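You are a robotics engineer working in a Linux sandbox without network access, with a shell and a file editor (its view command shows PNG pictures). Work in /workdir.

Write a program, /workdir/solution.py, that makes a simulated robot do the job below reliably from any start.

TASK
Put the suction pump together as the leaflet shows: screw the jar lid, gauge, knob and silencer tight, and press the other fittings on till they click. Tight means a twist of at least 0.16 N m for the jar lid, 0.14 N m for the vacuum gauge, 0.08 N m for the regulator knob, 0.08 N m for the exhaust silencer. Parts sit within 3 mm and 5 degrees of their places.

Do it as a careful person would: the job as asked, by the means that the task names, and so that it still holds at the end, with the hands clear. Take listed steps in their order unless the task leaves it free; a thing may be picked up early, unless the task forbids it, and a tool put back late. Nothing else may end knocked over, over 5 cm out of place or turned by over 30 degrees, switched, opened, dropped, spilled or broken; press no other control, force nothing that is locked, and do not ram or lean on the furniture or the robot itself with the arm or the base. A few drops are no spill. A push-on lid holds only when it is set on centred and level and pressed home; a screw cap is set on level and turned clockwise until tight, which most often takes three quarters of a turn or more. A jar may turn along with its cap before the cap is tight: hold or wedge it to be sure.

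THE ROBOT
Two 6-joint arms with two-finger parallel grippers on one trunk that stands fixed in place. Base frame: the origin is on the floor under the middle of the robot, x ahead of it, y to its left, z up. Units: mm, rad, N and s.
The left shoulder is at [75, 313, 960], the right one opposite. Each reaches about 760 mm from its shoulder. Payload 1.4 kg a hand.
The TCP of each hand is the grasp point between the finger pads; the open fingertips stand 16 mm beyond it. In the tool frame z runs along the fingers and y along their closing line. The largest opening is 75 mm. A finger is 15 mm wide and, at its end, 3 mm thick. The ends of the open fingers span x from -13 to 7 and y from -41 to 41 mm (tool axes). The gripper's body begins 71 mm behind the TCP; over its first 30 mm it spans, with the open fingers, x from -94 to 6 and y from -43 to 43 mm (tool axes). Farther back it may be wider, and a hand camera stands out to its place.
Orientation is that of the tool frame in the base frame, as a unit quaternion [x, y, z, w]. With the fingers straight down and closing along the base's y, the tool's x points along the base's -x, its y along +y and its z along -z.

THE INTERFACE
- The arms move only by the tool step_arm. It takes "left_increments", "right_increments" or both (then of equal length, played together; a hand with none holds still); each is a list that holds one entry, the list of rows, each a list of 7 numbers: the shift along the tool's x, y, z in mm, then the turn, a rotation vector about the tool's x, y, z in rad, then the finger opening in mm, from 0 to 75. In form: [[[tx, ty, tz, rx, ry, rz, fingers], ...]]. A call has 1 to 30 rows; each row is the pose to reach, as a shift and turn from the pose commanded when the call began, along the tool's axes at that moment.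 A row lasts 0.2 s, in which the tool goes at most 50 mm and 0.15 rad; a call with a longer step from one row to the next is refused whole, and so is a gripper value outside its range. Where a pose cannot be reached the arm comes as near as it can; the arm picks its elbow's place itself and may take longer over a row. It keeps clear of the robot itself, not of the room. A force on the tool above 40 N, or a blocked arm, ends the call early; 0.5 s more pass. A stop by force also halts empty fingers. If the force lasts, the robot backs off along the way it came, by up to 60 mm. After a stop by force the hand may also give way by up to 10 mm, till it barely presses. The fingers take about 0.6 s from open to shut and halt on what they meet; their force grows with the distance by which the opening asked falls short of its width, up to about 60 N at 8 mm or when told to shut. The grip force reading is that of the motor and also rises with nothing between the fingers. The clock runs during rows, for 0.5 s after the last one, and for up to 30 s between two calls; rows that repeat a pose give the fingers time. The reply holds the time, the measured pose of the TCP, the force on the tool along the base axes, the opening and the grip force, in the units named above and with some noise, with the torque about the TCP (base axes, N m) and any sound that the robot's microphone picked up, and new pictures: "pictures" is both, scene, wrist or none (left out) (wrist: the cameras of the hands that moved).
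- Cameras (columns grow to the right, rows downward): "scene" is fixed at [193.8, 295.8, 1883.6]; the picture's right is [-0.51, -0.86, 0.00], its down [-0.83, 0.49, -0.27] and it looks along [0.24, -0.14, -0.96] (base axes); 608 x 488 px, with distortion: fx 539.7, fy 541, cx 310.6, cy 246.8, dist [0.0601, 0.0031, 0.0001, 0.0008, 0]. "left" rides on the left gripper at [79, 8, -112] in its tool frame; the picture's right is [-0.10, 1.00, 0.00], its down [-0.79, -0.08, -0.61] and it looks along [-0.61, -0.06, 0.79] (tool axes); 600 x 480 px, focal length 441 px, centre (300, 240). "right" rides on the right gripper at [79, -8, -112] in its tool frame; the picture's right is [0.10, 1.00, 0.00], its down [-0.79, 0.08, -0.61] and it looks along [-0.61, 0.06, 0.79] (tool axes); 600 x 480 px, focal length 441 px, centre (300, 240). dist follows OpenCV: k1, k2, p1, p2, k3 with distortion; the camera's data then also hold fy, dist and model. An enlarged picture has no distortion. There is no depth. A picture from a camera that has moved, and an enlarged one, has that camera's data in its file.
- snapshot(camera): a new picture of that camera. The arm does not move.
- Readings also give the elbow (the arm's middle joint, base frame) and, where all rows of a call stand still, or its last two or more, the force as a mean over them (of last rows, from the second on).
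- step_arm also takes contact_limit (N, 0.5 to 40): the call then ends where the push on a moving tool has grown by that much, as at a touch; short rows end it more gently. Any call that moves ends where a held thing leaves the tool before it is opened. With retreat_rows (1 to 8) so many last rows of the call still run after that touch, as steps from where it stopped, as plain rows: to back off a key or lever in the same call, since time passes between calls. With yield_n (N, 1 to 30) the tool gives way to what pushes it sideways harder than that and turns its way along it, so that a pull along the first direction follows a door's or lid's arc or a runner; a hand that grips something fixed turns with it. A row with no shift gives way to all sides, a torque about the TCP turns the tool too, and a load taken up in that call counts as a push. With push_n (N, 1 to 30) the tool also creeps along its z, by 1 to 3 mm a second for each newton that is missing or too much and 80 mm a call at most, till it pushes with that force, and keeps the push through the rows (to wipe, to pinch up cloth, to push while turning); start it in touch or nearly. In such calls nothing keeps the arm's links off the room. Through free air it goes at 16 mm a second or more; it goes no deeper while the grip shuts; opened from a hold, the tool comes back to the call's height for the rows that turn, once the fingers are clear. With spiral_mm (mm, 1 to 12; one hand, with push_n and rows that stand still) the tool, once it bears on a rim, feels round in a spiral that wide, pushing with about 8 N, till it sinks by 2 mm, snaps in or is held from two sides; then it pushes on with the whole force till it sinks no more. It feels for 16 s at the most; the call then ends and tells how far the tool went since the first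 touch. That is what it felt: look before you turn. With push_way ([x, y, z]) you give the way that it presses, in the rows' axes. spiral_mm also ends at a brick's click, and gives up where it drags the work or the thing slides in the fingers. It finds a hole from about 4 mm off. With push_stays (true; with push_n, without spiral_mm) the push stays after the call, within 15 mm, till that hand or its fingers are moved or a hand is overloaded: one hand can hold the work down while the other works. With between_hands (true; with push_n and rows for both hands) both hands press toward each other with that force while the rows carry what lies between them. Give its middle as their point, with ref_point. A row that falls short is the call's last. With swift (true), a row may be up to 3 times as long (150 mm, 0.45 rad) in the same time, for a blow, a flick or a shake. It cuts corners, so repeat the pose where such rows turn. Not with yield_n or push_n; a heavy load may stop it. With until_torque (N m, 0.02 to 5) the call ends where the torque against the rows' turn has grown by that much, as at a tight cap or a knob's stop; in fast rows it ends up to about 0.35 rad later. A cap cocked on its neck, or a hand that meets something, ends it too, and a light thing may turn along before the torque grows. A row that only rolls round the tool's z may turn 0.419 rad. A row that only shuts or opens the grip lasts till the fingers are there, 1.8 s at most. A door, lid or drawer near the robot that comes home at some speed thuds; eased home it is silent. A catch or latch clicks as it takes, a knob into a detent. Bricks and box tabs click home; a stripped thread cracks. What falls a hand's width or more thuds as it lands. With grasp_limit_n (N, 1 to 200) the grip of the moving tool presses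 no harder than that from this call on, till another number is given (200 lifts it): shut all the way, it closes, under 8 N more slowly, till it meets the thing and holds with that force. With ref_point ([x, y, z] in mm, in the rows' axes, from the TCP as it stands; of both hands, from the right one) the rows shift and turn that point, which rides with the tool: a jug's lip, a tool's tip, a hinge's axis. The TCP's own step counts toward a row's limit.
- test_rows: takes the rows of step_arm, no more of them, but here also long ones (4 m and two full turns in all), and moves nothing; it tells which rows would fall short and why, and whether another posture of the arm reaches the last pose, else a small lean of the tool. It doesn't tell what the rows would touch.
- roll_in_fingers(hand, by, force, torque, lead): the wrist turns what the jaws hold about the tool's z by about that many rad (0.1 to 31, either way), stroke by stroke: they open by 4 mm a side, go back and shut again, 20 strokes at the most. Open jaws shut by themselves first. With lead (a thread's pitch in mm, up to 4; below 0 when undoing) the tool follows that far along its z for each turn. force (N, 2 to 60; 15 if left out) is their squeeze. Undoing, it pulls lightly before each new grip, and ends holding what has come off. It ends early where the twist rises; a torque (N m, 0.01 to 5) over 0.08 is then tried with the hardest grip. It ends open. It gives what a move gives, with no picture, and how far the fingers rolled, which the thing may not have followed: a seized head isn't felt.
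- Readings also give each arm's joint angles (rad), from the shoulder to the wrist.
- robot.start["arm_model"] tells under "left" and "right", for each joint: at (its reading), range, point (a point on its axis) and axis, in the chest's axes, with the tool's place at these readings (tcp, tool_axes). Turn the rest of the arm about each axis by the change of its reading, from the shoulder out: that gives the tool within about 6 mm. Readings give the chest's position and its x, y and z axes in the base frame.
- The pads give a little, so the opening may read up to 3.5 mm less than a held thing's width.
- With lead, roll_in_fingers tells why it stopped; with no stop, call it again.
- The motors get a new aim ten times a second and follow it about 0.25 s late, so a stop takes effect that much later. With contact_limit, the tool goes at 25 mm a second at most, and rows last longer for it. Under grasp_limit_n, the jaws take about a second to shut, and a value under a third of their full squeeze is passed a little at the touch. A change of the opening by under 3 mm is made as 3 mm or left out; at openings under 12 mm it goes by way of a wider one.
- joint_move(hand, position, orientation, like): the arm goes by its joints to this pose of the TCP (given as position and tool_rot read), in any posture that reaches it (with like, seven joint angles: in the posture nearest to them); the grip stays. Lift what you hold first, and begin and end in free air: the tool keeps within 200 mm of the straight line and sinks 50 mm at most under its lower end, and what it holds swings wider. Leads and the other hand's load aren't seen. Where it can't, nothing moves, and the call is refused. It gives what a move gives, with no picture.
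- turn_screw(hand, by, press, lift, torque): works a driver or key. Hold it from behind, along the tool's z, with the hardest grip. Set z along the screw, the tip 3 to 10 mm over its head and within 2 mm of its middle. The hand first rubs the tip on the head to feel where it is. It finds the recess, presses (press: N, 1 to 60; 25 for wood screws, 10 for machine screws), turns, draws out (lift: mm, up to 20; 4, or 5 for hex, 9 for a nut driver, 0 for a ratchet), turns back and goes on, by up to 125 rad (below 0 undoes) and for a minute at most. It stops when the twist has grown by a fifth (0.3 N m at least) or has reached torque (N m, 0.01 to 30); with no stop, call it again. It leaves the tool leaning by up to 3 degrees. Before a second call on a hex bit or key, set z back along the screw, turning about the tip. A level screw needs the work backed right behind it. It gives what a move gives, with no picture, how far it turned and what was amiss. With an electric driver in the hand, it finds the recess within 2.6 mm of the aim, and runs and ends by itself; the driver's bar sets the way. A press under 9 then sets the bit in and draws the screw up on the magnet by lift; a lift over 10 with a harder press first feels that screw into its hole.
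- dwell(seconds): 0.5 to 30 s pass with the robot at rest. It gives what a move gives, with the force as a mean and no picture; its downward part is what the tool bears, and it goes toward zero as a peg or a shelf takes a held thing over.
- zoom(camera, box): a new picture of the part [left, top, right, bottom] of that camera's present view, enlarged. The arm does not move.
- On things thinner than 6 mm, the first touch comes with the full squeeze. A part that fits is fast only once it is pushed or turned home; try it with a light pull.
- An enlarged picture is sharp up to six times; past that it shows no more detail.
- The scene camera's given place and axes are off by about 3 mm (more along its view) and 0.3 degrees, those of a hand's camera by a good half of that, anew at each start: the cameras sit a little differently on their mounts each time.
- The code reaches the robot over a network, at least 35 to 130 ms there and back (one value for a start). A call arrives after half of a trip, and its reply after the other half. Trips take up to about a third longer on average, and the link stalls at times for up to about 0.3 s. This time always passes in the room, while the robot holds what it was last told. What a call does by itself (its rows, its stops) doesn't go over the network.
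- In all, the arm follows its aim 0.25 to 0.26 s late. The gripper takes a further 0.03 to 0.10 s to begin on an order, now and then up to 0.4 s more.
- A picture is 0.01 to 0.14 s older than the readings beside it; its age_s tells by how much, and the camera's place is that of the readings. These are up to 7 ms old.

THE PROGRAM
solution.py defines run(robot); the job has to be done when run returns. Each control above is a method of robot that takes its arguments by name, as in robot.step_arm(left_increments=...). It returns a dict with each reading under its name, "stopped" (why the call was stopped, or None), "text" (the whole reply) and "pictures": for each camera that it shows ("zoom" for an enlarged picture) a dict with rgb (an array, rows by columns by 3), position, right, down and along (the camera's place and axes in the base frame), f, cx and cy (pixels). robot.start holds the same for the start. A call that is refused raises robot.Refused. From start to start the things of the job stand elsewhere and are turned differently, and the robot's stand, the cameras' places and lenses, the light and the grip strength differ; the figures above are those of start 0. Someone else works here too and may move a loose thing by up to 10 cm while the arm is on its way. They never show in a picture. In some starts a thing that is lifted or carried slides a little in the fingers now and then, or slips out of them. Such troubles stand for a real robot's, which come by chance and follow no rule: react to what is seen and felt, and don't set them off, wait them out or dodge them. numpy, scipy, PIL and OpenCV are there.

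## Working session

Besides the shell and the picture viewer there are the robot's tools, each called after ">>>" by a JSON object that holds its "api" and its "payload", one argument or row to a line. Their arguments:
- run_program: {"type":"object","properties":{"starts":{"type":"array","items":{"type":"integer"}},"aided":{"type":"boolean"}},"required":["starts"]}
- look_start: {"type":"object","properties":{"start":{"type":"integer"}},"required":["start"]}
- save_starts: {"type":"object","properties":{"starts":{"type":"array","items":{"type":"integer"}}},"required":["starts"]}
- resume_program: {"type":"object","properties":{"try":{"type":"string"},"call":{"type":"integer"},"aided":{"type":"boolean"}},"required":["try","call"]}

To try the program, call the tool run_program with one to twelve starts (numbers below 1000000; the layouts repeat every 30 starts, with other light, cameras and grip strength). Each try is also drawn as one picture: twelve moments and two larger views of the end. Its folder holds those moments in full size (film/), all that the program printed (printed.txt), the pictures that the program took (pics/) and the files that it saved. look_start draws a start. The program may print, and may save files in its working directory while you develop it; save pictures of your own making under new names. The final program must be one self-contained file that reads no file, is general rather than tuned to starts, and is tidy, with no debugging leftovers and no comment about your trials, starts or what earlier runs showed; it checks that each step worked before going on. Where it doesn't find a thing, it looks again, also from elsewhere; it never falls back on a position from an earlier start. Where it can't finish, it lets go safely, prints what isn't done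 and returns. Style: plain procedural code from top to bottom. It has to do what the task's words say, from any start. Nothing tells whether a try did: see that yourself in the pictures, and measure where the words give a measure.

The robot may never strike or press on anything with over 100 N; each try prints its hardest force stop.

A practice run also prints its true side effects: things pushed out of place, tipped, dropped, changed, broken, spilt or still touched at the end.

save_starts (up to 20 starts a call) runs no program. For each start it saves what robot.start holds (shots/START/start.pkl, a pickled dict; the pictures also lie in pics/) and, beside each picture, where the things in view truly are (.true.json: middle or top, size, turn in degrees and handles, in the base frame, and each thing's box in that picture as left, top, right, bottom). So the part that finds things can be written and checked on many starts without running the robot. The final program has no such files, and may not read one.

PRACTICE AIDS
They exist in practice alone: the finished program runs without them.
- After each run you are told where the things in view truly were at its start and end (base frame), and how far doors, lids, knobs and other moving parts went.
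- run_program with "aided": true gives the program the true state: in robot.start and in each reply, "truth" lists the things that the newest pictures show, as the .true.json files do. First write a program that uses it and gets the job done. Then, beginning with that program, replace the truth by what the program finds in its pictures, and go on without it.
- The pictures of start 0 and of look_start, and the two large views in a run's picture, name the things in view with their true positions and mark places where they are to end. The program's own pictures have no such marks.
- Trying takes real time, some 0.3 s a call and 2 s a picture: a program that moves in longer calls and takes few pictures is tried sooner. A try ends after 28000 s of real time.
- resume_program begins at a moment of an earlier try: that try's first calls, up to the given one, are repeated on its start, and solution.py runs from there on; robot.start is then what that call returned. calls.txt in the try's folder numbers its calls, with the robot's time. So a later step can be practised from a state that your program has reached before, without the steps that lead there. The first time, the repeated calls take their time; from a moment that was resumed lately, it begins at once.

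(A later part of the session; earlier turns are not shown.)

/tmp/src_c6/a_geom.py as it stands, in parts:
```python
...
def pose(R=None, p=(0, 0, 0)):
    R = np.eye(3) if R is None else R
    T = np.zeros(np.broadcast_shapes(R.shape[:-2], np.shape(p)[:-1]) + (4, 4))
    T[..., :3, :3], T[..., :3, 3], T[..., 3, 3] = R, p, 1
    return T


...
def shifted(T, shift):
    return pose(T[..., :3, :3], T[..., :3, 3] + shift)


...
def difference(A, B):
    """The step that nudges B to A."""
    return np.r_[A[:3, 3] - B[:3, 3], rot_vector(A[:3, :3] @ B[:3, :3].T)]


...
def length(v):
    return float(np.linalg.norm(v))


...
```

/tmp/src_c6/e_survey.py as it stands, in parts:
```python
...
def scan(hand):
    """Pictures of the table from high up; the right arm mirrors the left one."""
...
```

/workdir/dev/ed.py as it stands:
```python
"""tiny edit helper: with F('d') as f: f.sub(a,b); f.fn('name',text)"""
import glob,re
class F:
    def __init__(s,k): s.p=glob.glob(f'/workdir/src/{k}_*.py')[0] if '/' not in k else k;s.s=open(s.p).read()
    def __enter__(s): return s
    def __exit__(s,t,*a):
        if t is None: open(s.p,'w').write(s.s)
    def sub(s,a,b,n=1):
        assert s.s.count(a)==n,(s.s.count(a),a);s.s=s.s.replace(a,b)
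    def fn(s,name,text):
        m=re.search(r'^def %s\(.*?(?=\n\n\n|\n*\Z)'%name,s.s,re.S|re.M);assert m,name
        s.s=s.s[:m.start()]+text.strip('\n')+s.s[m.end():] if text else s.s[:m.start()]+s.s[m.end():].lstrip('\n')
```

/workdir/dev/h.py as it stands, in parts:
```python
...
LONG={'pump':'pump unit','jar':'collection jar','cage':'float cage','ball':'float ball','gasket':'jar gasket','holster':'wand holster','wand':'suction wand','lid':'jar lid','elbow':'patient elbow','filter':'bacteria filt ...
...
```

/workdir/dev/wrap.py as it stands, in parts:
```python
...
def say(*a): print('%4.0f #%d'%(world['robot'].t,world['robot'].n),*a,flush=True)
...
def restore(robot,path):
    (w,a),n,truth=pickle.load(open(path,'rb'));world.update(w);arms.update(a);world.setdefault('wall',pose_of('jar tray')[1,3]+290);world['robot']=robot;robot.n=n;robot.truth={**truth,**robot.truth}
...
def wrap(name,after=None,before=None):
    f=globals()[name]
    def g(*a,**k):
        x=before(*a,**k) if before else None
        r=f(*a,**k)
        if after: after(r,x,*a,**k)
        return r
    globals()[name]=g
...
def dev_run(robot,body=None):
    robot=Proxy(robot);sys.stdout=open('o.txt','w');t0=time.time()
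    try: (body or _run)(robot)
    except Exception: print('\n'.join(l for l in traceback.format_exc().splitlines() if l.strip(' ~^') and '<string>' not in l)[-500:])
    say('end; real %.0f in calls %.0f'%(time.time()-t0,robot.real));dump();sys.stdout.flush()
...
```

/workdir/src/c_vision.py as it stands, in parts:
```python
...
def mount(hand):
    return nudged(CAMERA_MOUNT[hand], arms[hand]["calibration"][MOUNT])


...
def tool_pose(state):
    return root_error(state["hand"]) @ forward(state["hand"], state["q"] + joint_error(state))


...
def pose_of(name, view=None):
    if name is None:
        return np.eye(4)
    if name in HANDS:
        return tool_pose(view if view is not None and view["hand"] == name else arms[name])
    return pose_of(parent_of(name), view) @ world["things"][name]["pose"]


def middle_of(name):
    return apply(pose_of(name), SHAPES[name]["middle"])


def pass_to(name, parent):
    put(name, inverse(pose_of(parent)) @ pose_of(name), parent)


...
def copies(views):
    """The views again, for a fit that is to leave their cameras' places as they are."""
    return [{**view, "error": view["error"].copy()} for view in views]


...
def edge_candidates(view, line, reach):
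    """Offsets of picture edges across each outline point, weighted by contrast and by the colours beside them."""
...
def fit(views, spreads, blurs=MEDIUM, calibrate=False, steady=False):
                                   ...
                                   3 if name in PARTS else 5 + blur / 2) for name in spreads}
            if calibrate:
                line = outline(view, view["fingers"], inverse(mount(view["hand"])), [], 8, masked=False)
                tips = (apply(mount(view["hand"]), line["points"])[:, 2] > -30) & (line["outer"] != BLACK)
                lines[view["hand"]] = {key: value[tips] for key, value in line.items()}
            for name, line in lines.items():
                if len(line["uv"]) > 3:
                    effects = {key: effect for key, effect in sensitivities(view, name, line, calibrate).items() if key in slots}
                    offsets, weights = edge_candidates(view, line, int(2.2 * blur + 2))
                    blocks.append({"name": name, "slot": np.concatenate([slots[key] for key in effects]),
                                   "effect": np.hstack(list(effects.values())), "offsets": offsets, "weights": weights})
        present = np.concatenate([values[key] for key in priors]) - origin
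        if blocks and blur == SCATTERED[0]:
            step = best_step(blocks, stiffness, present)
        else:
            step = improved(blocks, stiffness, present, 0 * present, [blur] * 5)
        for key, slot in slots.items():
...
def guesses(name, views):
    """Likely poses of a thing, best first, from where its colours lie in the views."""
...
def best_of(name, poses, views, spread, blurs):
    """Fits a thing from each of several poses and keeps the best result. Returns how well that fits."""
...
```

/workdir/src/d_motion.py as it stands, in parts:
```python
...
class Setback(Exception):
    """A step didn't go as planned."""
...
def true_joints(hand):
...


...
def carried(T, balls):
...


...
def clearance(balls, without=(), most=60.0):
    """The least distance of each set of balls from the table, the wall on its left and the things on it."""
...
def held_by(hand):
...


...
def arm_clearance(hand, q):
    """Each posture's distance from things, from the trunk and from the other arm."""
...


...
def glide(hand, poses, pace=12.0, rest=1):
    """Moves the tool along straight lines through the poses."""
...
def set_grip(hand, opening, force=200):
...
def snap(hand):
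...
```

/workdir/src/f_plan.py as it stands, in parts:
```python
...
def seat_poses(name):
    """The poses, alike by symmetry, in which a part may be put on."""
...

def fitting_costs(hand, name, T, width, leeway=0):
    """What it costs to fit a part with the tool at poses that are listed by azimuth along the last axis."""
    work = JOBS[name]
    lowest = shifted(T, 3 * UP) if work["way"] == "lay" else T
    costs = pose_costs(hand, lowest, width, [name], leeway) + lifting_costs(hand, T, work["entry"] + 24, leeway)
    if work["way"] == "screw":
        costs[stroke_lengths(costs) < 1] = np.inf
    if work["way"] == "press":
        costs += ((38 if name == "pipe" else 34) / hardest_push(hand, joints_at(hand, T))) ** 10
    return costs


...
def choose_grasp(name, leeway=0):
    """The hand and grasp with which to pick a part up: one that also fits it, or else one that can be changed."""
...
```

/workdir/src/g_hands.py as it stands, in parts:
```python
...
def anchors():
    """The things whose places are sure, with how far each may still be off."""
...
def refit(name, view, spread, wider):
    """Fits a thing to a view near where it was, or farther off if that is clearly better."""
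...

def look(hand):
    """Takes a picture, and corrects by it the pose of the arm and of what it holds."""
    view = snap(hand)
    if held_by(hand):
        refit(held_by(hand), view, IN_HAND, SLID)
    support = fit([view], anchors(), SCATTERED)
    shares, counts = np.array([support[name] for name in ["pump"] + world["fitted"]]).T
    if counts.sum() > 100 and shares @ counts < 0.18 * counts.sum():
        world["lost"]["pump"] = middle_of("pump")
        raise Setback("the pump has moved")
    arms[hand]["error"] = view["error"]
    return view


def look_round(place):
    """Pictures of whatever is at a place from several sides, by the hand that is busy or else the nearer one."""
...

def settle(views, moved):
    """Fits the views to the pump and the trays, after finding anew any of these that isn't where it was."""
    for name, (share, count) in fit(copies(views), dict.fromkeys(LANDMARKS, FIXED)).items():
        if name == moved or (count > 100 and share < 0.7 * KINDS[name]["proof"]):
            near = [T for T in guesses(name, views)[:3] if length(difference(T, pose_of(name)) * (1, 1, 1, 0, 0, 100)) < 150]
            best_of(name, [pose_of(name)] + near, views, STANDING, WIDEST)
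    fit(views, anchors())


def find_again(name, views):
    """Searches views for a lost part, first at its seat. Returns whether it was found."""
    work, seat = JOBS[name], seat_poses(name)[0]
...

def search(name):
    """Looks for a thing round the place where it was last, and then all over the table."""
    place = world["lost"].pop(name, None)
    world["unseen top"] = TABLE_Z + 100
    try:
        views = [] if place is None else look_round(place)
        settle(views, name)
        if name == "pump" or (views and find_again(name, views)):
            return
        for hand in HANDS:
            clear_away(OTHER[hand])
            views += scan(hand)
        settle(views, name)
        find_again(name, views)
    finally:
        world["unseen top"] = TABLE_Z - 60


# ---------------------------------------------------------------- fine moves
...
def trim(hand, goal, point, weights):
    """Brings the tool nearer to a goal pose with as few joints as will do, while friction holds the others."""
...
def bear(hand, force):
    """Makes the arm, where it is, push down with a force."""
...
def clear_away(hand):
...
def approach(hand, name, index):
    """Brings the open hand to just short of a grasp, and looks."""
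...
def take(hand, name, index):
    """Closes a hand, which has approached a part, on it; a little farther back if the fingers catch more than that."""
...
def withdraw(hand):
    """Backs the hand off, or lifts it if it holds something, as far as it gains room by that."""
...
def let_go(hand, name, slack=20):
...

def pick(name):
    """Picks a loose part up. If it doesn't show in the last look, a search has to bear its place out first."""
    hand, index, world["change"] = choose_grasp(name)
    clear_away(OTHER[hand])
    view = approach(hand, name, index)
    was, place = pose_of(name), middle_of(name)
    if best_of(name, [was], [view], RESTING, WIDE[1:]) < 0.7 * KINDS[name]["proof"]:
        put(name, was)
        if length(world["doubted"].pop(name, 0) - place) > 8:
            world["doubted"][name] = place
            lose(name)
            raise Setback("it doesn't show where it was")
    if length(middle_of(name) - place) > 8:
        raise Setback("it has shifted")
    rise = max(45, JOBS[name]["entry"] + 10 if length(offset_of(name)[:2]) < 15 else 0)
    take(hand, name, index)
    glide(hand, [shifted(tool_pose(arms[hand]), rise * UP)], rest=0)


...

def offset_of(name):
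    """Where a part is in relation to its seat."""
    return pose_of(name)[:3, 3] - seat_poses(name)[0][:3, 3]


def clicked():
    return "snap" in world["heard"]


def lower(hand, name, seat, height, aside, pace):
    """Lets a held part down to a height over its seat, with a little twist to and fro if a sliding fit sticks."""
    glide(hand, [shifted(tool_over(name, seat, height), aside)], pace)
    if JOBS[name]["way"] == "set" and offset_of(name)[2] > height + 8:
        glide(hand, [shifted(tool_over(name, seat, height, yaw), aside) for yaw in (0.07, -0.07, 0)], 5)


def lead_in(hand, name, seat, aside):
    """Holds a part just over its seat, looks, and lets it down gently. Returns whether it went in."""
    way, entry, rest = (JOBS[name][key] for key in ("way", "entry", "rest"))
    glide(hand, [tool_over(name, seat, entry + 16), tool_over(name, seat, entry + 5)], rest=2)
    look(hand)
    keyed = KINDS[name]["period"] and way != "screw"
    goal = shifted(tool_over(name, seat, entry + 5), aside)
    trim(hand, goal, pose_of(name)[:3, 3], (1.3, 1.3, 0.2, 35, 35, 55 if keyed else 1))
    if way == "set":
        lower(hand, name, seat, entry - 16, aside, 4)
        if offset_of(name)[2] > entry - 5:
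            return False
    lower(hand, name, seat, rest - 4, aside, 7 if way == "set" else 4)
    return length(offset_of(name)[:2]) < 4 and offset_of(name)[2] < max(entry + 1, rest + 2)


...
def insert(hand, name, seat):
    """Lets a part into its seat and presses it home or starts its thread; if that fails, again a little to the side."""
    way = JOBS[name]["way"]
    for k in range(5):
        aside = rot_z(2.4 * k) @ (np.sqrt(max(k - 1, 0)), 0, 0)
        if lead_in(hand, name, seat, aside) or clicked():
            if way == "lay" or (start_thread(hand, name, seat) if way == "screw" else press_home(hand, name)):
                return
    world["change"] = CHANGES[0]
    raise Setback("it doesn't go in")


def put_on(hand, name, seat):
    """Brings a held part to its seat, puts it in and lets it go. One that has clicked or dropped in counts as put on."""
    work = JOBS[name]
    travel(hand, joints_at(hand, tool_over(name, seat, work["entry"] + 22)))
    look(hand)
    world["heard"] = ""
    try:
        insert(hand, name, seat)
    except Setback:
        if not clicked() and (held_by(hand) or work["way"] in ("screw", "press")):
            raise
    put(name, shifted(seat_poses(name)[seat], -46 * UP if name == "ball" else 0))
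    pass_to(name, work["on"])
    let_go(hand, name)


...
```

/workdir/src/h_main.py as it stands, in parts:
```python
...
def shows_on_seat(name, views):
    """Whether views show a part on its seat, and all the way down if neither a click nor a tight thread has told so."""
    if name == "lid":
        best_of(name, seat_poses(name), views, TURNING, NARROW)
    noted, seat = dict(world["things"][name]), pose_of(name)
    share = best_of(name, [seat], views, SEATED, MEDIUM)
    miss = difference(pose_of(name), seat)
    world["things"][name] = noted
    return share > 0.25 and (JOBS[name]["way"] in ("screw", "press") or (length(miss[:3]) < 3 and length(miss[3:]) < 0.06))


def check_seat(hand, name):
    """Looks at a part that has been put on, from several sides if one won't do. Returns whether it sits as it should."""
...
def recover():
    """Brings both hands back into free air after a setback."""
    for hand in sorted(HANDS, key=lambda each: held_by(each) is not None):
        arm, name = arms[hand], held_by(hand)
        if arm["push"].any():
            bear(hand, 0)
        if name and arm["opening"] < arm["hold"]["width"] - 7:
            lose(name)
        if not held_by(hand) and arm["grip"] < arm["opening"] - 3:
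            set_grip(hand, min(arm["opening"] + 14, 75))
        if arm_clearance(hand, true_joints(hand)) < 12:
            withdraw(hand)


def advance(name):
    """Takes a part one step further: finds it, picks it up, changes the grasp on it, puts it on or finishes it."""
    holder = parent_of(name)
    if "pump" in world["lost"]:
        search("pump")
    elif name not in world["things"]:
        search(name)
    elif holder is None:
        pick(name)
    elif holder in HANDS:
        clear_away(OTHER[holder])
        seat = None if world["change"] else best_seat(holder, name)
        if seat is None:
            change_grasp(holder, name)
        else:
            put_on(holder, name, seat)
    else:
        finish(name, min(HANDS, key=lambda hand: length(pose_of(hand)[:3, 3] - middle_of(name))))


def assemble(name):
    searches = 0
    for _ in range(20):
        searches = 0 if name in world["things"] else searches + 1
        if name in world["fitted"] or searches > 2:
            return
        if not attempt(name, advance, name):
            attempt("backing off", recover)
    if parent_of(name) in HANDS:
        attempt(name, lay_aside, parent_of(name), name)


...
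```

View /workdir/v/a.png

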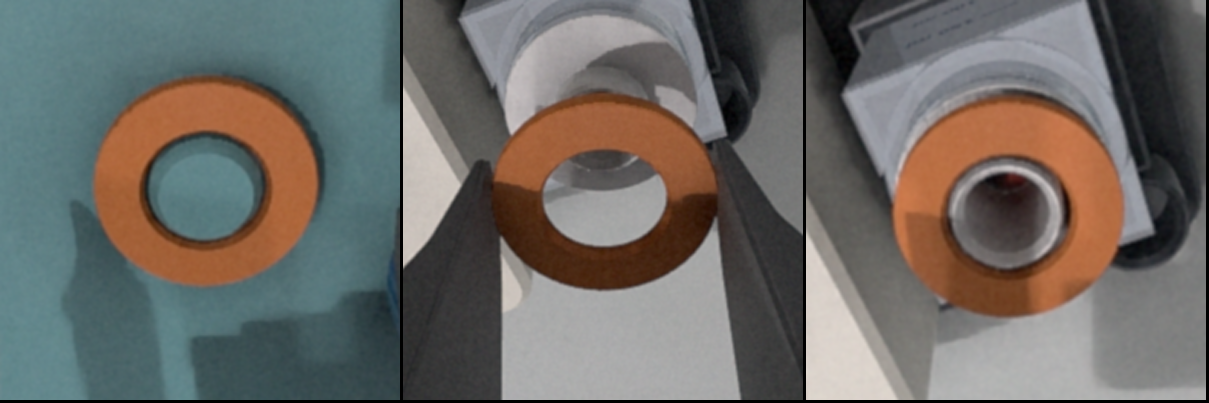

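```bash
cd /workdir; cat > /tmp/e.py <<'E'
exec(open('/workdir/dev/ed.py').read())
with F('c') as f:
    f.sub("edge_candidates(view, line, int(2.2 * blur + 2))","edge_candidates(view, line, int(2.2 * (min(blur, 4) if name in HANDS else blur) + 2))")
with F('f') as f:
    f.sub('''def fitting_costs(''','''def blindness(hand, name, T):
    """For each tool pose at a part's seat, what it costs if the camera is lower than the seat or something is in front of it."""
    above = shifted(T, (JOBS[name]["entry"] + 5) * UP)
    sight = carried(above, np.c_[np.linspace(mount(hand)[:3, 3], PAD, 14)[:-3], np.zeros(11)])
    lower = sight[..., 0, 2] < seat_poses(name)[0][2, 3] + JOBS[name]["entry"] + 5
    return 4 * lower + 1.5 * (clearance(sight, [name], 1) < 0)


def fitting_costs(''')
    f.sub('''work["entry"] + 24, leeway)
''','''work["entry"] + 24, leeway)
    costs += blindness(hand, name, T)
''')
with F('g') as f:
    f.sub('''def look(hand):''','''def doubt(name):
    """Calls for a search for a thing that doesn't show, unless one has just borne its place out."""
    place = middle_of(name)
    if length(world["doubted"].get(name, 0) - place) > 8:
        world["doubted"][name] = world["lost"][name] = place
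        raise Setback(f"the {name} doesn't show where it was")


def look(hand):''')
    f.fn('look','''
def look(hand):
    """Takes a picture, and corrects by it the pose of the arm and of what it holds."""
    view = snap(hand)
    if held_by(hand):
        refit(held_by(hand), view, IN_HAND, SLID)
    pump = pose_of("pump")
    support = fit([view], anchors(), SCATTERED)
    shares, counts = np.array([support[name] for name in ["pump"] + world["fitted"]]).T
    if counts.sum() > 100 and shares @ counts < 0.2 * counts.sum():
        put("pump", pump)
        doubt("pump")
    arms[hand]["error"] = view["error"]
    return view
''')
    f.fn('settle','''
def settle(views, moved):
    """Fits views to the pump and the trays, finding anew any that isn't where it was. Returns whether the pump shows well."""
    for name, (share, count) in fit(copies(views), dict.fromkeys(LANDMARKS, FIXED)).items():
        if name == moved or (count > 100 and share < 0.7 * KINDS[name]["proof"]):
            poses = [T for T in guesses(name, views)[:3]
                     if name == "pump" or length(difference(T, pose_of(name)) * (1, 1, 1, 0, 0, 100)) < 150]
            best_of(name, [pose_of(name)] + poses, views, STANDING, WIDEST)
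    share, count = fit(views, anchors())["pump"]
    return share * count > KINDS["pump"]["proof"] * max(count, 300)
''')
    f.fn('search','''
def search(name):
    """Looks for a thing round the place where it was last, and then all over the table."""
    place = world["lost"].pop(name, None)
    if name in PARTS:
        world["things"].pop(name, None)
    world["unseen top"] = TABLE_Z + (100 if name in PARTS else 190)
    try:
        views = [] if place is None else look_round(place)
        if views and turns_up(name, views):
            return
        for hand in HANDS:
            clear_away(OTHER[hand])
            views += scan(hand)
        turns_up(name, views)
    finally:
        world["unseen top"] = TABLE_Z - 60
''')
    f.sub('''def search(name):''','''def turns_up(name, views):
    pump_shows = settle(views, name)
    return find_again(name, views) if name in PARTS else pump_shows


def search(name):''')
    f.sub('''def pick(name):''','''def offset_of(name):
    """Where a part is in relation to its seat."""
    return pose_of(name)[:3, 3] - seat_poses(name)[0][:3, 3]


def leave_on_seat(hand, name, T):
    """Lets go of a part that is in its seat, turned about as pose T is."""
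    seat = min(seat_poses(name), key=lambda seat: length(difference(seat, T)[3:]))
    put(name, shifted(seat, -46 * UP if name == "ball" else 0))
    pass_to(name, JOBS[name]["on"])
    world["lost"].pop(name, None)
    let_go(hand, name)


def lift(hand, height):
    """Lifts a held part by a height, and clear of its seat if it is in there; one that holds fast there is left."""
    name, T = held_by(hand), tool_pose(arms[hand])
    seated = length(offset_of(name)[:2]) < 15
    height = max(height, seated * (JOBS[name]["entry"] + 16 - offset_of(name)[2]))
    glide(hand, [shifted(T, height * UP)], rest=int(seated))
    if seated and tool_pose(arms[hand])[2, 3] - T[2, 3] < 0.4 * height:
        bear(hand, 0)
        leave_on_seat(hand, name, pose_of(name))
        raise Setback("it holds fast in its seat")


def pick(name):''')
    f.sub('''def offset_of(name):
    """Where a part is in relation to its seat."""
    return pose_of(name)[:3, 3] - seat_poses(name)[0][:3, 3]


def clicked''','def clicked')
    f.fn('pick','''
def pick(name):
    """Picks a loose part up, after a last look at it."""
    hand, index, world["change"] = choose_grasp(name)
    clear_away(OTHER[hand])
    view = approach(hand, name, index)
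    was, place = pose_of(name), middle_of(name)
    if best_of(name, [was], [view], RESTING, WIDE[1:]) < 0.7 * KINDS[name]["proof"]:
        put(name, was)
        doubt(name)
    if length(middle_of(name) - place) > 8:
        raise Setback("it has shifted")
    world["doubted"].pop(name, None)
    take(hand, name, index)
    lift(hand, 45)
''')
    f.sub("return length(offset_of(name)[:2]) < 4 and","return length(offset_of(name)[:2]) < 8 and")
    f.sub('''                return
    world["change"] = CHANGES[0]
''','''                return
        if way == "screw" or k == 4:
            lift(hand, 22)
    world["change"] = CHANGES[0]
''')
    f.sub('''    put(name, shifted(seat_poses(name)[seat], -46 * UP if name == "ball" else 0))
    pass_to(name, work["on"])
    let_go(hand, name)
''','''    leave_on_seat(hand, name, seat_poses(name)[seat])
''')
with F('h') as f:
    f.sub('''    elif name not in world["things"]:
        search(name)''','''    elif name not in world["things"] or name in world["lost"]:
        search(name)''')
    f.sub('''        if arm_clearance(hand, true_joints(hand)) < 12:''','''        if held_by(hand) and length(offset_of(name)) < JOBS[name]["entry"] + 10:
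            lift(hand, 22)
        if arm_clearance(hand, true_joints(hand)) < 12:''')
    f.sub("    searches = 0\n    for","    searches, world[\"doubted\"] = 0, {}\n    for")
    f.sub('''(JOBS[name]["way"] in ("screw", "press") or (''','''(JOBS[name]["way"] == "screw" or clicked() or (''')
E
python /tmp/e.py; cat > solution.py <<'E'
exec(open('/workdir/dev/h.py').read());exec(open('/workdir/dev/wrap.py').read())
def body(robot):
    restore(robot,'/workdir/runs/033_start41/cp_159.pkl');n='gasket';h='left';NOW[0]=n
    look(h);set_grip(h,36);R=tool_pose(arms[h])[:3,:3];goal=pose(R,pose_of(n)[:3,3]+5*UP-R@(0,0,15))
    glide(h,[shifted(goal,20*UP)]);trim(h,shifted(goal,18*UP),goal[:3,3],(.8,.8,.2,10,10,1));glide(h,[shifted(goal,8*UP)],4)
    for f in (2,4,7,10,14,18,22,26):
        bear(h,f);say(robot.truth[LONG[n]]['foot_top_z'],robot.truth[LONG[n]]['tilt'],difference(tool_pose(arms[h]),goal)[:3],arms[h]['opening'])
    bear(h,0);withdraw(h);check_seat(h,n)
def run(robot): dev_run(robot,body)
E
```

```text
(no output)
```

>>> {"api": "resume_program", "payload": {
  "try": "033_start41",
  "call": 159,
  "aided": true
}}

```text
start 41: the program ran to its end; ended at 337 s after 16 calls; force stops 0; side effects: none; picture: runs/034_start41/film.png
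truly, at the start (base frame, mm): pump unit middle [346.0, 140.0, 799.0], turned -90.0 degrees; collection jar middle [485.0, 534.0, 794.0], turned -91.0 degrees; float cage middle [584.0, 394.0, 764.0], turned 103.0 degrees; float ball middle [388.0, 370.0, 753.0], turned -91.0 degrees; jar gasket middle [389.0, 455.0, 756.0], turned -91.0 degrees; wand holster middle [584.0, 568.0, 783.0], turned -152.0 degrees; suction wand middle [549.0, -235.0, 813.0], turned -89.0 degrees; jar lid middle [385.0, 535.0, 764.0], turned -91.0 degrees; patient elbow middle [292.0, 396.0, 757.0], turned -91.0 degrees; link pipe middle [380.0, -163.0, 752.0], turned -71.0 degrees; vacuum gauge middle [457.0, -202.0, 759.0], turned 120.0 degrees; regulator knob middle [311.0, -100.0, 758.0], turned 74.0 degrees; exhaust silencer middle [526.0, -161.0, 757.0], turned -153.0 degrees; carrying handle middle [523.0, -62.0, 752.0], turned -4.0 degrees; jar tray middle [394.0, 455.0, 752.0], turned -91.0 degrees; fittings tray middle [447.0, -152.0, 762.0], turned -89.0 degrees
truly, at the end (base frame, mm): pump unit middle [346.0, 140.0, 799.0], turned -90.0 degrees; collection jar middle [346.0, 227.0, 810.0], turned -90.0 degrees; float cage middle [347.0, 227.0, 848.0], turned 73.0 degrees; float ball middle [348.0, 227.0, 835.0], turned -117.0 degrees; jar gasket middle [348.0, 228.0, 864.0], turned -136.0 degrees; wand holster middle [584.0, 568.0, 783.0], turned -152.0 degrees; suction wand middle [549.0, -235.0, 813.0], turned -89.0 degrees; jar lid middle [385.0, 535.0, 764.0], turned -91.0 degrees; patient elbow middle [292.0, 396.0, 757.0], turned -91.0 degrees; bacteria filter middle [421.0, -60.0, 767.0], turned 45.0 degrees; link pipe middle [380.0, -163.0, 752.0], turned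 -71.0 degrees; vacuum gauge middle [457.0, -202.0, 759.0], turned 120.0 degrees; regulator knob middle [311.0, -100.0, 758.0], turned 74.0 degrees; exhaust silencer middle [526.0, -161.0, 757.0], turned -153.0 degrees; carrying handle middle [523.0, -62.0, 752.0], turned -4.0 degrees; jar tray middle [394.0, 455.0, 752.0], turned -91.0 degrees
```

```bash
cd /workdir; cat runs/034*/o.txt | cut -c1-150
```

```text
 316 #160 look l pump 0.61/398 d[-1  0 -6] tilt 0/1 e4
 320 #163 trim [-1.4  0.4 -2.4] -> [ 0.2 -0.2  0.1] 0.8deg 1
 324 #165 bear 2   F [ 0. -0.  1.]
 324 #165 [868.0, 874.0] 1 [0.53 0.   8.19] 36.3
 325 #166 bear 4   F [-0.  0.  0.]
 325 #166 [868.0, 874.0] 1 [ 2.01 -0.11  7.81] 36.3
 326 #167 bear 7   F [-1.  1.  3.]
 326 #167 [868.0, 874.0] 1 [ 2.65 -0.28  7.3 ] 36.3
 328 #168 bear 10   F [0. 0. 7.]
 328 #168 [867.0, 873.0] 1 [ 2.84 -0.41  6.35] 36.3
 329 #169 bear 14   F [-0.  0.  8.]
 329 #169 [865.0, 872.0] 1 [ 2.95 -0.46  4.53] 36.3
 331 #170 bear 18   F [ 0. -1. 12.]
 331 #170 [862.0, 867.0] 0 [ 3.25 -0.54  0.39] 36.3
 332 #171 bear 22   F [-1. -1. 20.]
 332 #171 [862.0, 867.0] 0 [ 3.38 -0.38 -0.19] 36.3
 333 #172 bear 26   F [-0.  0. 24.]
 333 #172 [862.0, 867.0] 0 [ 3.5  -0.4  -0.32] 36.3
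 335 #173 bear 0   F [-1. -0.  3.]
 337 #175 look l pump 0.64/363 d[-2  0  1] tilt 0/0 e6
   seat gasket 0.50  d[-2  0  1] tilt 0/0
 337 #175 end; real 57 in calls 55
```

```bash
cd /workdir && ls src dev && wc -l src/* && cat dev/mk.sh && cat dev/wrap.py
```

```text
dev:
__pycache__
all0.pkl
all1.pkl
all10.pkl
all11.pkl
all2.pkl
all3.pkl
all6.pkl
all9.pkl
base0.py
body.py
cal0.pkl
cal1.pkl
cal1.py
cal10.pkl
cal11.pkl
cal13.pkl
cal15.pkl
cal18.pkl
cal2.pkl
cal2.py
cal3.pkl
cal4.pkl
cal5.pkl
cal6.pkl
cal7.pkl
cal8.pkl
cal9.pkl
col.py
dims.py
dims2.py
drop.py
dry.py
dryall.sh
ed.py
far.py
find1.py
find2.py
fit1.py
fit2.py
fit3.py
full.py
g1.py
g_hands_old.py
h.py
lb.py
lb.sh
lb2.py
lf.py
lk.py
lm.py
lm0.pkl
lm1.pkl
lm11.pkl
lm13.pkl
lm2.pkl
lm3.pkl
lm4.pkl
lm7.pkl
lm8.pkl
lm9.pkl
m1.py
mesh0.py
mk.sh
mv.py
pl.py
pl2.py
pl3.py
pl4.py
rect.py
rests.py
rt.py
s.py
sv.py
sv0.pkl
sv1.pkl
sv11.pkl
sv13.pkl
sv2.pkl
sv3.pkl
sv4.pkl
sv7.pkl
sv8.pkl
sv9.pkl
t1.py
t2.py
t3.py
tm.py
tr.py
why.py
wrap.py
zooms.py
zshow.py

src:
a_geom.py
b2_colours.py
b_shapes.py
c_vision.py
d_motion.py
e_survey.py
f_plan.py
g_hands.py
h_main.py
   164 src/a_geom.py
    23 src/b2_colours.py
   216 src/b_shapes.py
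   498 src/c_vision.py
   323 src/d_motion.py
   161 src/e_survey.py
   340 src/f_plan.py
   435 src/g_hands.py
   110 src/h_main.py
  2270 total
# mk.sh dev|final [extra code]
cd /workdir
if [ "$1" = final ]; then cat $(ls src/*.py | LC_ALL=C sort | sed 's/b2_colours/TMP/;s/b_shapes/b2_colours/;s/TMP/b_shapes/') > solution.py
else printf "exec(open('/workdir/dev/h.py').read());exec(open('/workdir/dev/wrap.py').read())\n$2\n" > solution.py; fi
"""dev wrapper: exec after h.py. Proxy logs all calls; checkpoints; diagnostics."""
import json,copy,traceback
class Proxy:
    def __init__(s,robot): s.r=robot;s.start=robot.start;s.Refused=robot.Refused;s.n=0;s.log={};s.t=robot.start.get('t',0);s.real=0;s.last=robot.start;s.truth={t['name']:t for t in robot.start.get('truth',[])};s.fresh=set()
    def __getattr__(s,name):
        def call(**kw):
            t0=time.time();s.n+=1
            r=getattr(s.r,name)(**kw);s.real+=time.time()-t0;s.t=r.get('t',s.t)
            if 'truth' in r: s.fresh={t['name'] for t in r['truth']}
            for t in r.get('truth',[]): s.truth[t['name']]=t
            s.log[s.n]=(name,kw,dict(r))
            if name!='snapshot':
                s.last=r
                x=[l[:110] for l in r['text'].splitlines() if 'torque grew' not in l and not l.startswith(('left_','right_','chest','t:','stops so far','left joints','right joints'))]
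                if x: say('TEXT',*x)
            return r
        return call
def say(*a): print('%4.0f #%d'%(world['robot'].t,world['robot'].n),*a,flush=True)
def state(): return copy.deepcopy(({k:v for k,v in world.items() if k not in('robot','views')},arms))
def checkpoint():
    R=world['robot'];pickle.dump((state(),R.n,R.truth),open(f'cp_{R.n}.pkl','wb'))
def restore(robot,path):
    (w,a),n,truth=pickle.load(open(path,'rb'));world.update(w);arms.update(a);world.setdefault('wall',pose_of('jar tray')[1,3]+290);world['robot']=robot;robot.n=n;robot.truth={**truth,**robot.truth}
LOOKS={};MOVES=[];NOW=[None]
def off_truth(n):
    tr=world['robot'].truth
    if n is None or LONG[n] not in world['robot'].fresh or n not in world['things']: return ''
    ref=min(LANDMARKS,key=lambda l:length(middle_of(l)-middle_of(n)))
    if LONG[ref] not in tr: return ''
    t=tr[LONG[n]];G=truth_pose(tr[LONG[ref]],ref);G[2,3]=TABLE_Z;T=G@inverse(pose_of(ref))@pose_of(n)
    return 'd%s tilt %.0f/%s'%((apply(T,SHAPES[n]['middle'])-t['centre']).round().astype(int),np.degrees(tilt(T)),t.get('tilt'))
def wrap(name,after=None,before=None):
    f=globals()[name]
    def g(*a,**k):
        x=before(*a,**k) if before else None
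        r=f(*a,**k)
        if after: after(r,x,*a,**k)
        return r
    globals()[name]=g
SUP={}
wrap('fit',lambda r,x,*a,**k:SUP.update(r))
def _looked(view,before,hand):
    n=world['robot'].n;m=held_by(hand)
    LOOKS[n]=({**view,'image':view['image'].astype(np.float16)},before,state(),NOW[0],copy.deepcopy(world['robot'].truth))
    say('look',hand[0],'pump %.2f/%d'%SUP['pump'],*(['held %.2f/%d'%SUP[m]] if m else []),off_truth(NOW[0]),'e%d'%(1e3*np.abs(view['error']).max()))
wrap('look',_looked,lambda *a:state())
def _drove(r,x,hand,commands,*_,**o):
    a=arms[hand];MOVES.append(dict(n=world['robot'].n,hand=hand,q0=x[0],c0=x[1],q=a['q'].copy(),c=a['command'].copy(),push=a['push'].copy(),rows=len(commands),by=sys._getframe(2).f_code.co_name))
wrap('drive',_drove,lambda hand,*a,**k:(arms[hand]['q'].copy(),arms[hand]['command'].copy()))
def _miss(hand,goal,point,weights):
    o=pose(None,apply(inverse(goal),point));return difference(goal@o,tool_pose(arms[hand])@o)
wrap('trim',lambda r,x,*a:say('trim',x[0][:3].round(1),'->',_miss(*a)[:3].round(1),'%.1fdeg'%np.degrees(length(_miss(*a)[3:5])),world['robot'].n-x[1]),lambda *a:(_miss(*a),world['robot'].n))
COUNT={}
def _adv(name):
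    COUNT[name]=COUNT.get(name,0)+1;COUNT.setdefault(name+'t',world['robot'].t);checkpoint()
    assert COUNT[name]<14 and world['robot'].t-COUNT[name+'t']<400,'abort'
    NOW[0]=name;say('==',name,parent_of(name) if name in world['things'] else 'MISSING')
wrap('advance',None,_adv)
_assemble=assemble
def assemble(name):
    try: _assemble(name)
    except AssertionError:
        print('x: ABORTED')
        if parent_of(name) in HANDS: lay_aside(parent_of(name),name)
wrap('tow_pump',lambda r,x:say('TEXT towed',middle_of('pump').round(),world['robot'].truth.get('pump unit',{}).get('centre')),lambda:(checkpoint(),NOW.__setitem__(0,'pump')))
wrap('choose_grasp',lambda r,x,n,*a:say('grasp',r[0],r[1][0],round(np.degrees(LEANS[r[1][1]])),r[1][2],r[2]))
wrap('shows_on_seat',lambda r,x,n,v:print('   seat',n,'%.2f'%SUP[n][0],'' if r else 'NO',off_truth(n)))
wrap('plan_strokes',lambda r,x,n:say('strokes',r[0],round(np.degrees(LEANS[r[1][1]])),round(np.degrees(r[2]))))
wrap('take',lambda r,x,h,n,i:say('took',arms[h]['opening'],x),lambda h,n,i:'%.2f/%d '%SUP[n]+off_truth(n))
wrap('lead_in',lambda r,x,h,n,*a:say('lead_in',r,offset_of(n).round(1),'F',arms[h]['force'].round()))
wrap('bear',lambda r,x,h,f,*a:say('bear',int(f),offset_of(NOW[0]).round(1) if held_by(h) else '','%.1fdeg'%np.degrees(tilt(pose_of(NOW[0]))) if held_by(h) else '','F',arms[h]['force'].round()))
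wrap('turn',lambda r,x,h,n,T,an,*a,**k:k.get('swift') or say('turn',r,'%.0f/%.0f'%(np.degrees(-heading(tool_pose(arms[h])@inverse(T)))%360,np.degrees(an[-1])),'Mz',world['robot'].last[h+'_moment'][2],'grip',world['robot'].last[h+'_grip_force']))
def _surveyed(r,x):
    tr=world['robot'].truth
    say('survey',[n for n in PARTS if n not in world['things']],[(n,np.r_[versus(tr,n)].round().tolist()) for n in PARTS if tr and n in world['things'] and LONG[n] in tr and (length(versus(tr,n)[0])>5 or abs(versus(tr,n)[1])>4 or abs(versus(tr,n)[2])>6)])
wrap('survey',_surveyed)
def _found(r,x,name,views):
    if True:
        R=world['robot'];pickle.dump((name,[{**v,'image':v['image'].astype(np.float16)} for v in views],x,R.truth),open(f'find_{R.n}.pkl','wb'))
        t=R.truth.get(LONG[name],{});say('found',r,len(views),off_truth(name),t.get('centre'),t.get('tilt'))
wrap('find_again',_found,lambda *a,**k:state())
def dropping(names):
    """practice only: open the fingers part of the way to the seat"""
    f=put_on;left=set(names);rng=np.random.default_rng(1)
    def g(hand,name,seat):
        if name not in left: return f(hand,name,seat)
        left.remove(name);a=true_joints(hand);way=np.array([a]+route(hand,joints_at(hand,tool_over(name,seat,JOBS[name]['entry']+22))))
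        way=np.vstack([np.linspace(u,v,10) for u,v in zip(way,way[1:])]);way=way[1:2+int(rng.uniform(0.1,0.75)*len(way))]
        drive(hand,commands_along(hand,way,38,0));set_grip(hand,min(arms[hand]['opening']+25,75));lose(name);raise Setback('TEST DROP')
    globals()['put_on']=g
def dump():
    pickle.dump(LOOKS,open('looks.pkl','wb'));pickle.dump((MOVES,world['robot'].log),open('log.pkl','wb'))
_run=run
def dev_run(robot,body=None):
    robot=Proxy(robot);sys.stdout=open('o.txt','w');t0=time.time()
    try: (body or _run)(robot)
    except Exception: print('\n'.join(l for l in traceback.format_exc().splitlines() if l.strip(' ~^') and '<string>' not in l)[-500:])
    say('end; real %.0f in calls %.0f'%(time.time()-t0,robot.real));dump();sys.stdout.flush()
def resume(path,names):
    def body(robot):
        restore(robot,glob.glob('/workdir/runs/%s*/cp_%s.pkl'%tuple(path.split(':')))[0])
        for name in names: assemble(name)
    return lambda robot:dev_run(robot,body)
run=dev_run
```

```bash
cd /workdir && cat src/h_main.py
```

```text
# ---------------------------------------------------------------- the job


def check_ball(hand):
    """Looks down the cage for the ball."""
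    mouth = seat_poses("ball")[0][:3, 3]
    goal = viewpoint(hand, mouth, (180, 280), lambda q, sight: sight[:, 2] + 0.01 * np.linalg.norm(q - arms[hand]["q"], axis=1))
    if goal is None:
        raise Setback("the cage can't be looked into")
    travel(hand, goal)
    view = look(hand)
    uv = project(view, apply(inverse(camera_pose(view)), mouth + np.vstack([circle(r, 16) for r in (3, 6, 8)])))
    return (sample(colour_features(view["image"])[..., 0], uv) > 0.25).mean() > 0.08


def shows_on_seat(name, views):
    """Whether views show a part on its seat, and all the way down if neither a click nor a tight thread has told so."""
    if name == "lid":
        best_of(name, seat_poses(name), views, TURNING, NARROW)
    noted, seat = dict(world["things"][name]), pose_of(name)
    share = best_of(name, [seat], views, SEATED, MEDIUM)
    miss = difference(pose_of(name), seat)
    world["things"][name] = noted
    return share > 0.25 and (JOBS[name]["way"] == "screw" or clicked() or (length(miss[:3]) < 3 and length(miss[3:]) < 0.06))


def check_seat(hand, name):
    """Looks at a part that has been put on, from several sides if one won't do. Returns whether it sits as it should."""
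    if shows_on_seat(name, [look(hand)]):
        return True
    views = look_round(middle_of(name))
    settle(views, None)
    return shows_on_seat(name, views)


def finish(name, hand):
    """Tightens a part that is on its seat if it is screwed, and checks it."""
    if JOBS[name]["way"] == "screw":
        hand = tighten(name)
    if not (check_ball(hand) if name == "ball" else check_seat(hand, name)):
        lose(name)
        raise Setback("it isn't on its seat")
    world["fitted"].append(name)


def recover():
    """Brings both hands back into free air after a setback."""
    for hand in sorted(HANDS, key=lambda each: held_by(each) is not None):
        arm, name = arms[hand], held_by(hand)
        if arm["push"].any():
            bear(hand, 0)
        if name and arm["opening"] < arm["hold"]["width"] - 7:
            lose(name)
        if not held_by(hand) and arm["grip"] < arm["opening"] - 3:
            set_grip(hand, min(arm["opening"] + 14, 75))
        if held_by(hand) and length(offset_of(name)) < JOBS[name]["entry"] + 10:
            lift(hand, 22)
        if arm_clearance(hand, true_joints(hand)) < 12:
            withdraw(hand)


def advance(name):
    """Takes a part one step further: finds it, picks it up, changes the grasp on it, puts it on or finishes it."""
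    holder = parent_of(name)
    if "pump" in world["lost"]:
        search("pump")
    elif name not in world["things"] or name in world["lost"]:
        search(name)
    elif holder is None:
        pick(name)
    elif holder in HANDS:
        clear_away(OTHER[holder])
        seat = None if world["change"] else best_seat(holder, name)
        if seat is None:
            change_grasp(holder, name)
        else:
            put_on(holder, name, seat)
    else:
        finish(name, min(HANDS, key=lambda hand: length(pose_of(hand)[:3, 3] - middle_of(name))))


def assemble(name):
    searches, world["doubted"] = 0, {}
    for _ in range(20):
        searches = 0 if name in world["things"] else searches + 1
        if name in world["fitted"] or searches > 2:
            return
        if not attempt(name, advance, name):
            attempt("backing off", recover)
    if parent_of(name) in HANDS:
        attempt(name, lay_aside, parent_of(name), name)


def run(robot):
    begin(robot)
    if attempt("looking round", survey) or attempt("looking round again", survey):
        for _ in range(3):
            if all_seats_in_reach():
                break
            if not attempt("pump", tow_pump):
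                attempt("backing off", recover)
                attempt("pump", search, "pump")
        for name in PARTS:
            if JOBS[name]["on"] in ["pump"] + world["fitted"]:
                assemble(name)
    for hand in HANDS:
        attempt("parking", clear_away, hand)
    missing = [name for name in PARTS if name not in world["fitted"]]
    print("Not fitted: " + ", ".join(missing) if missing else "The pump is assembled.")
```

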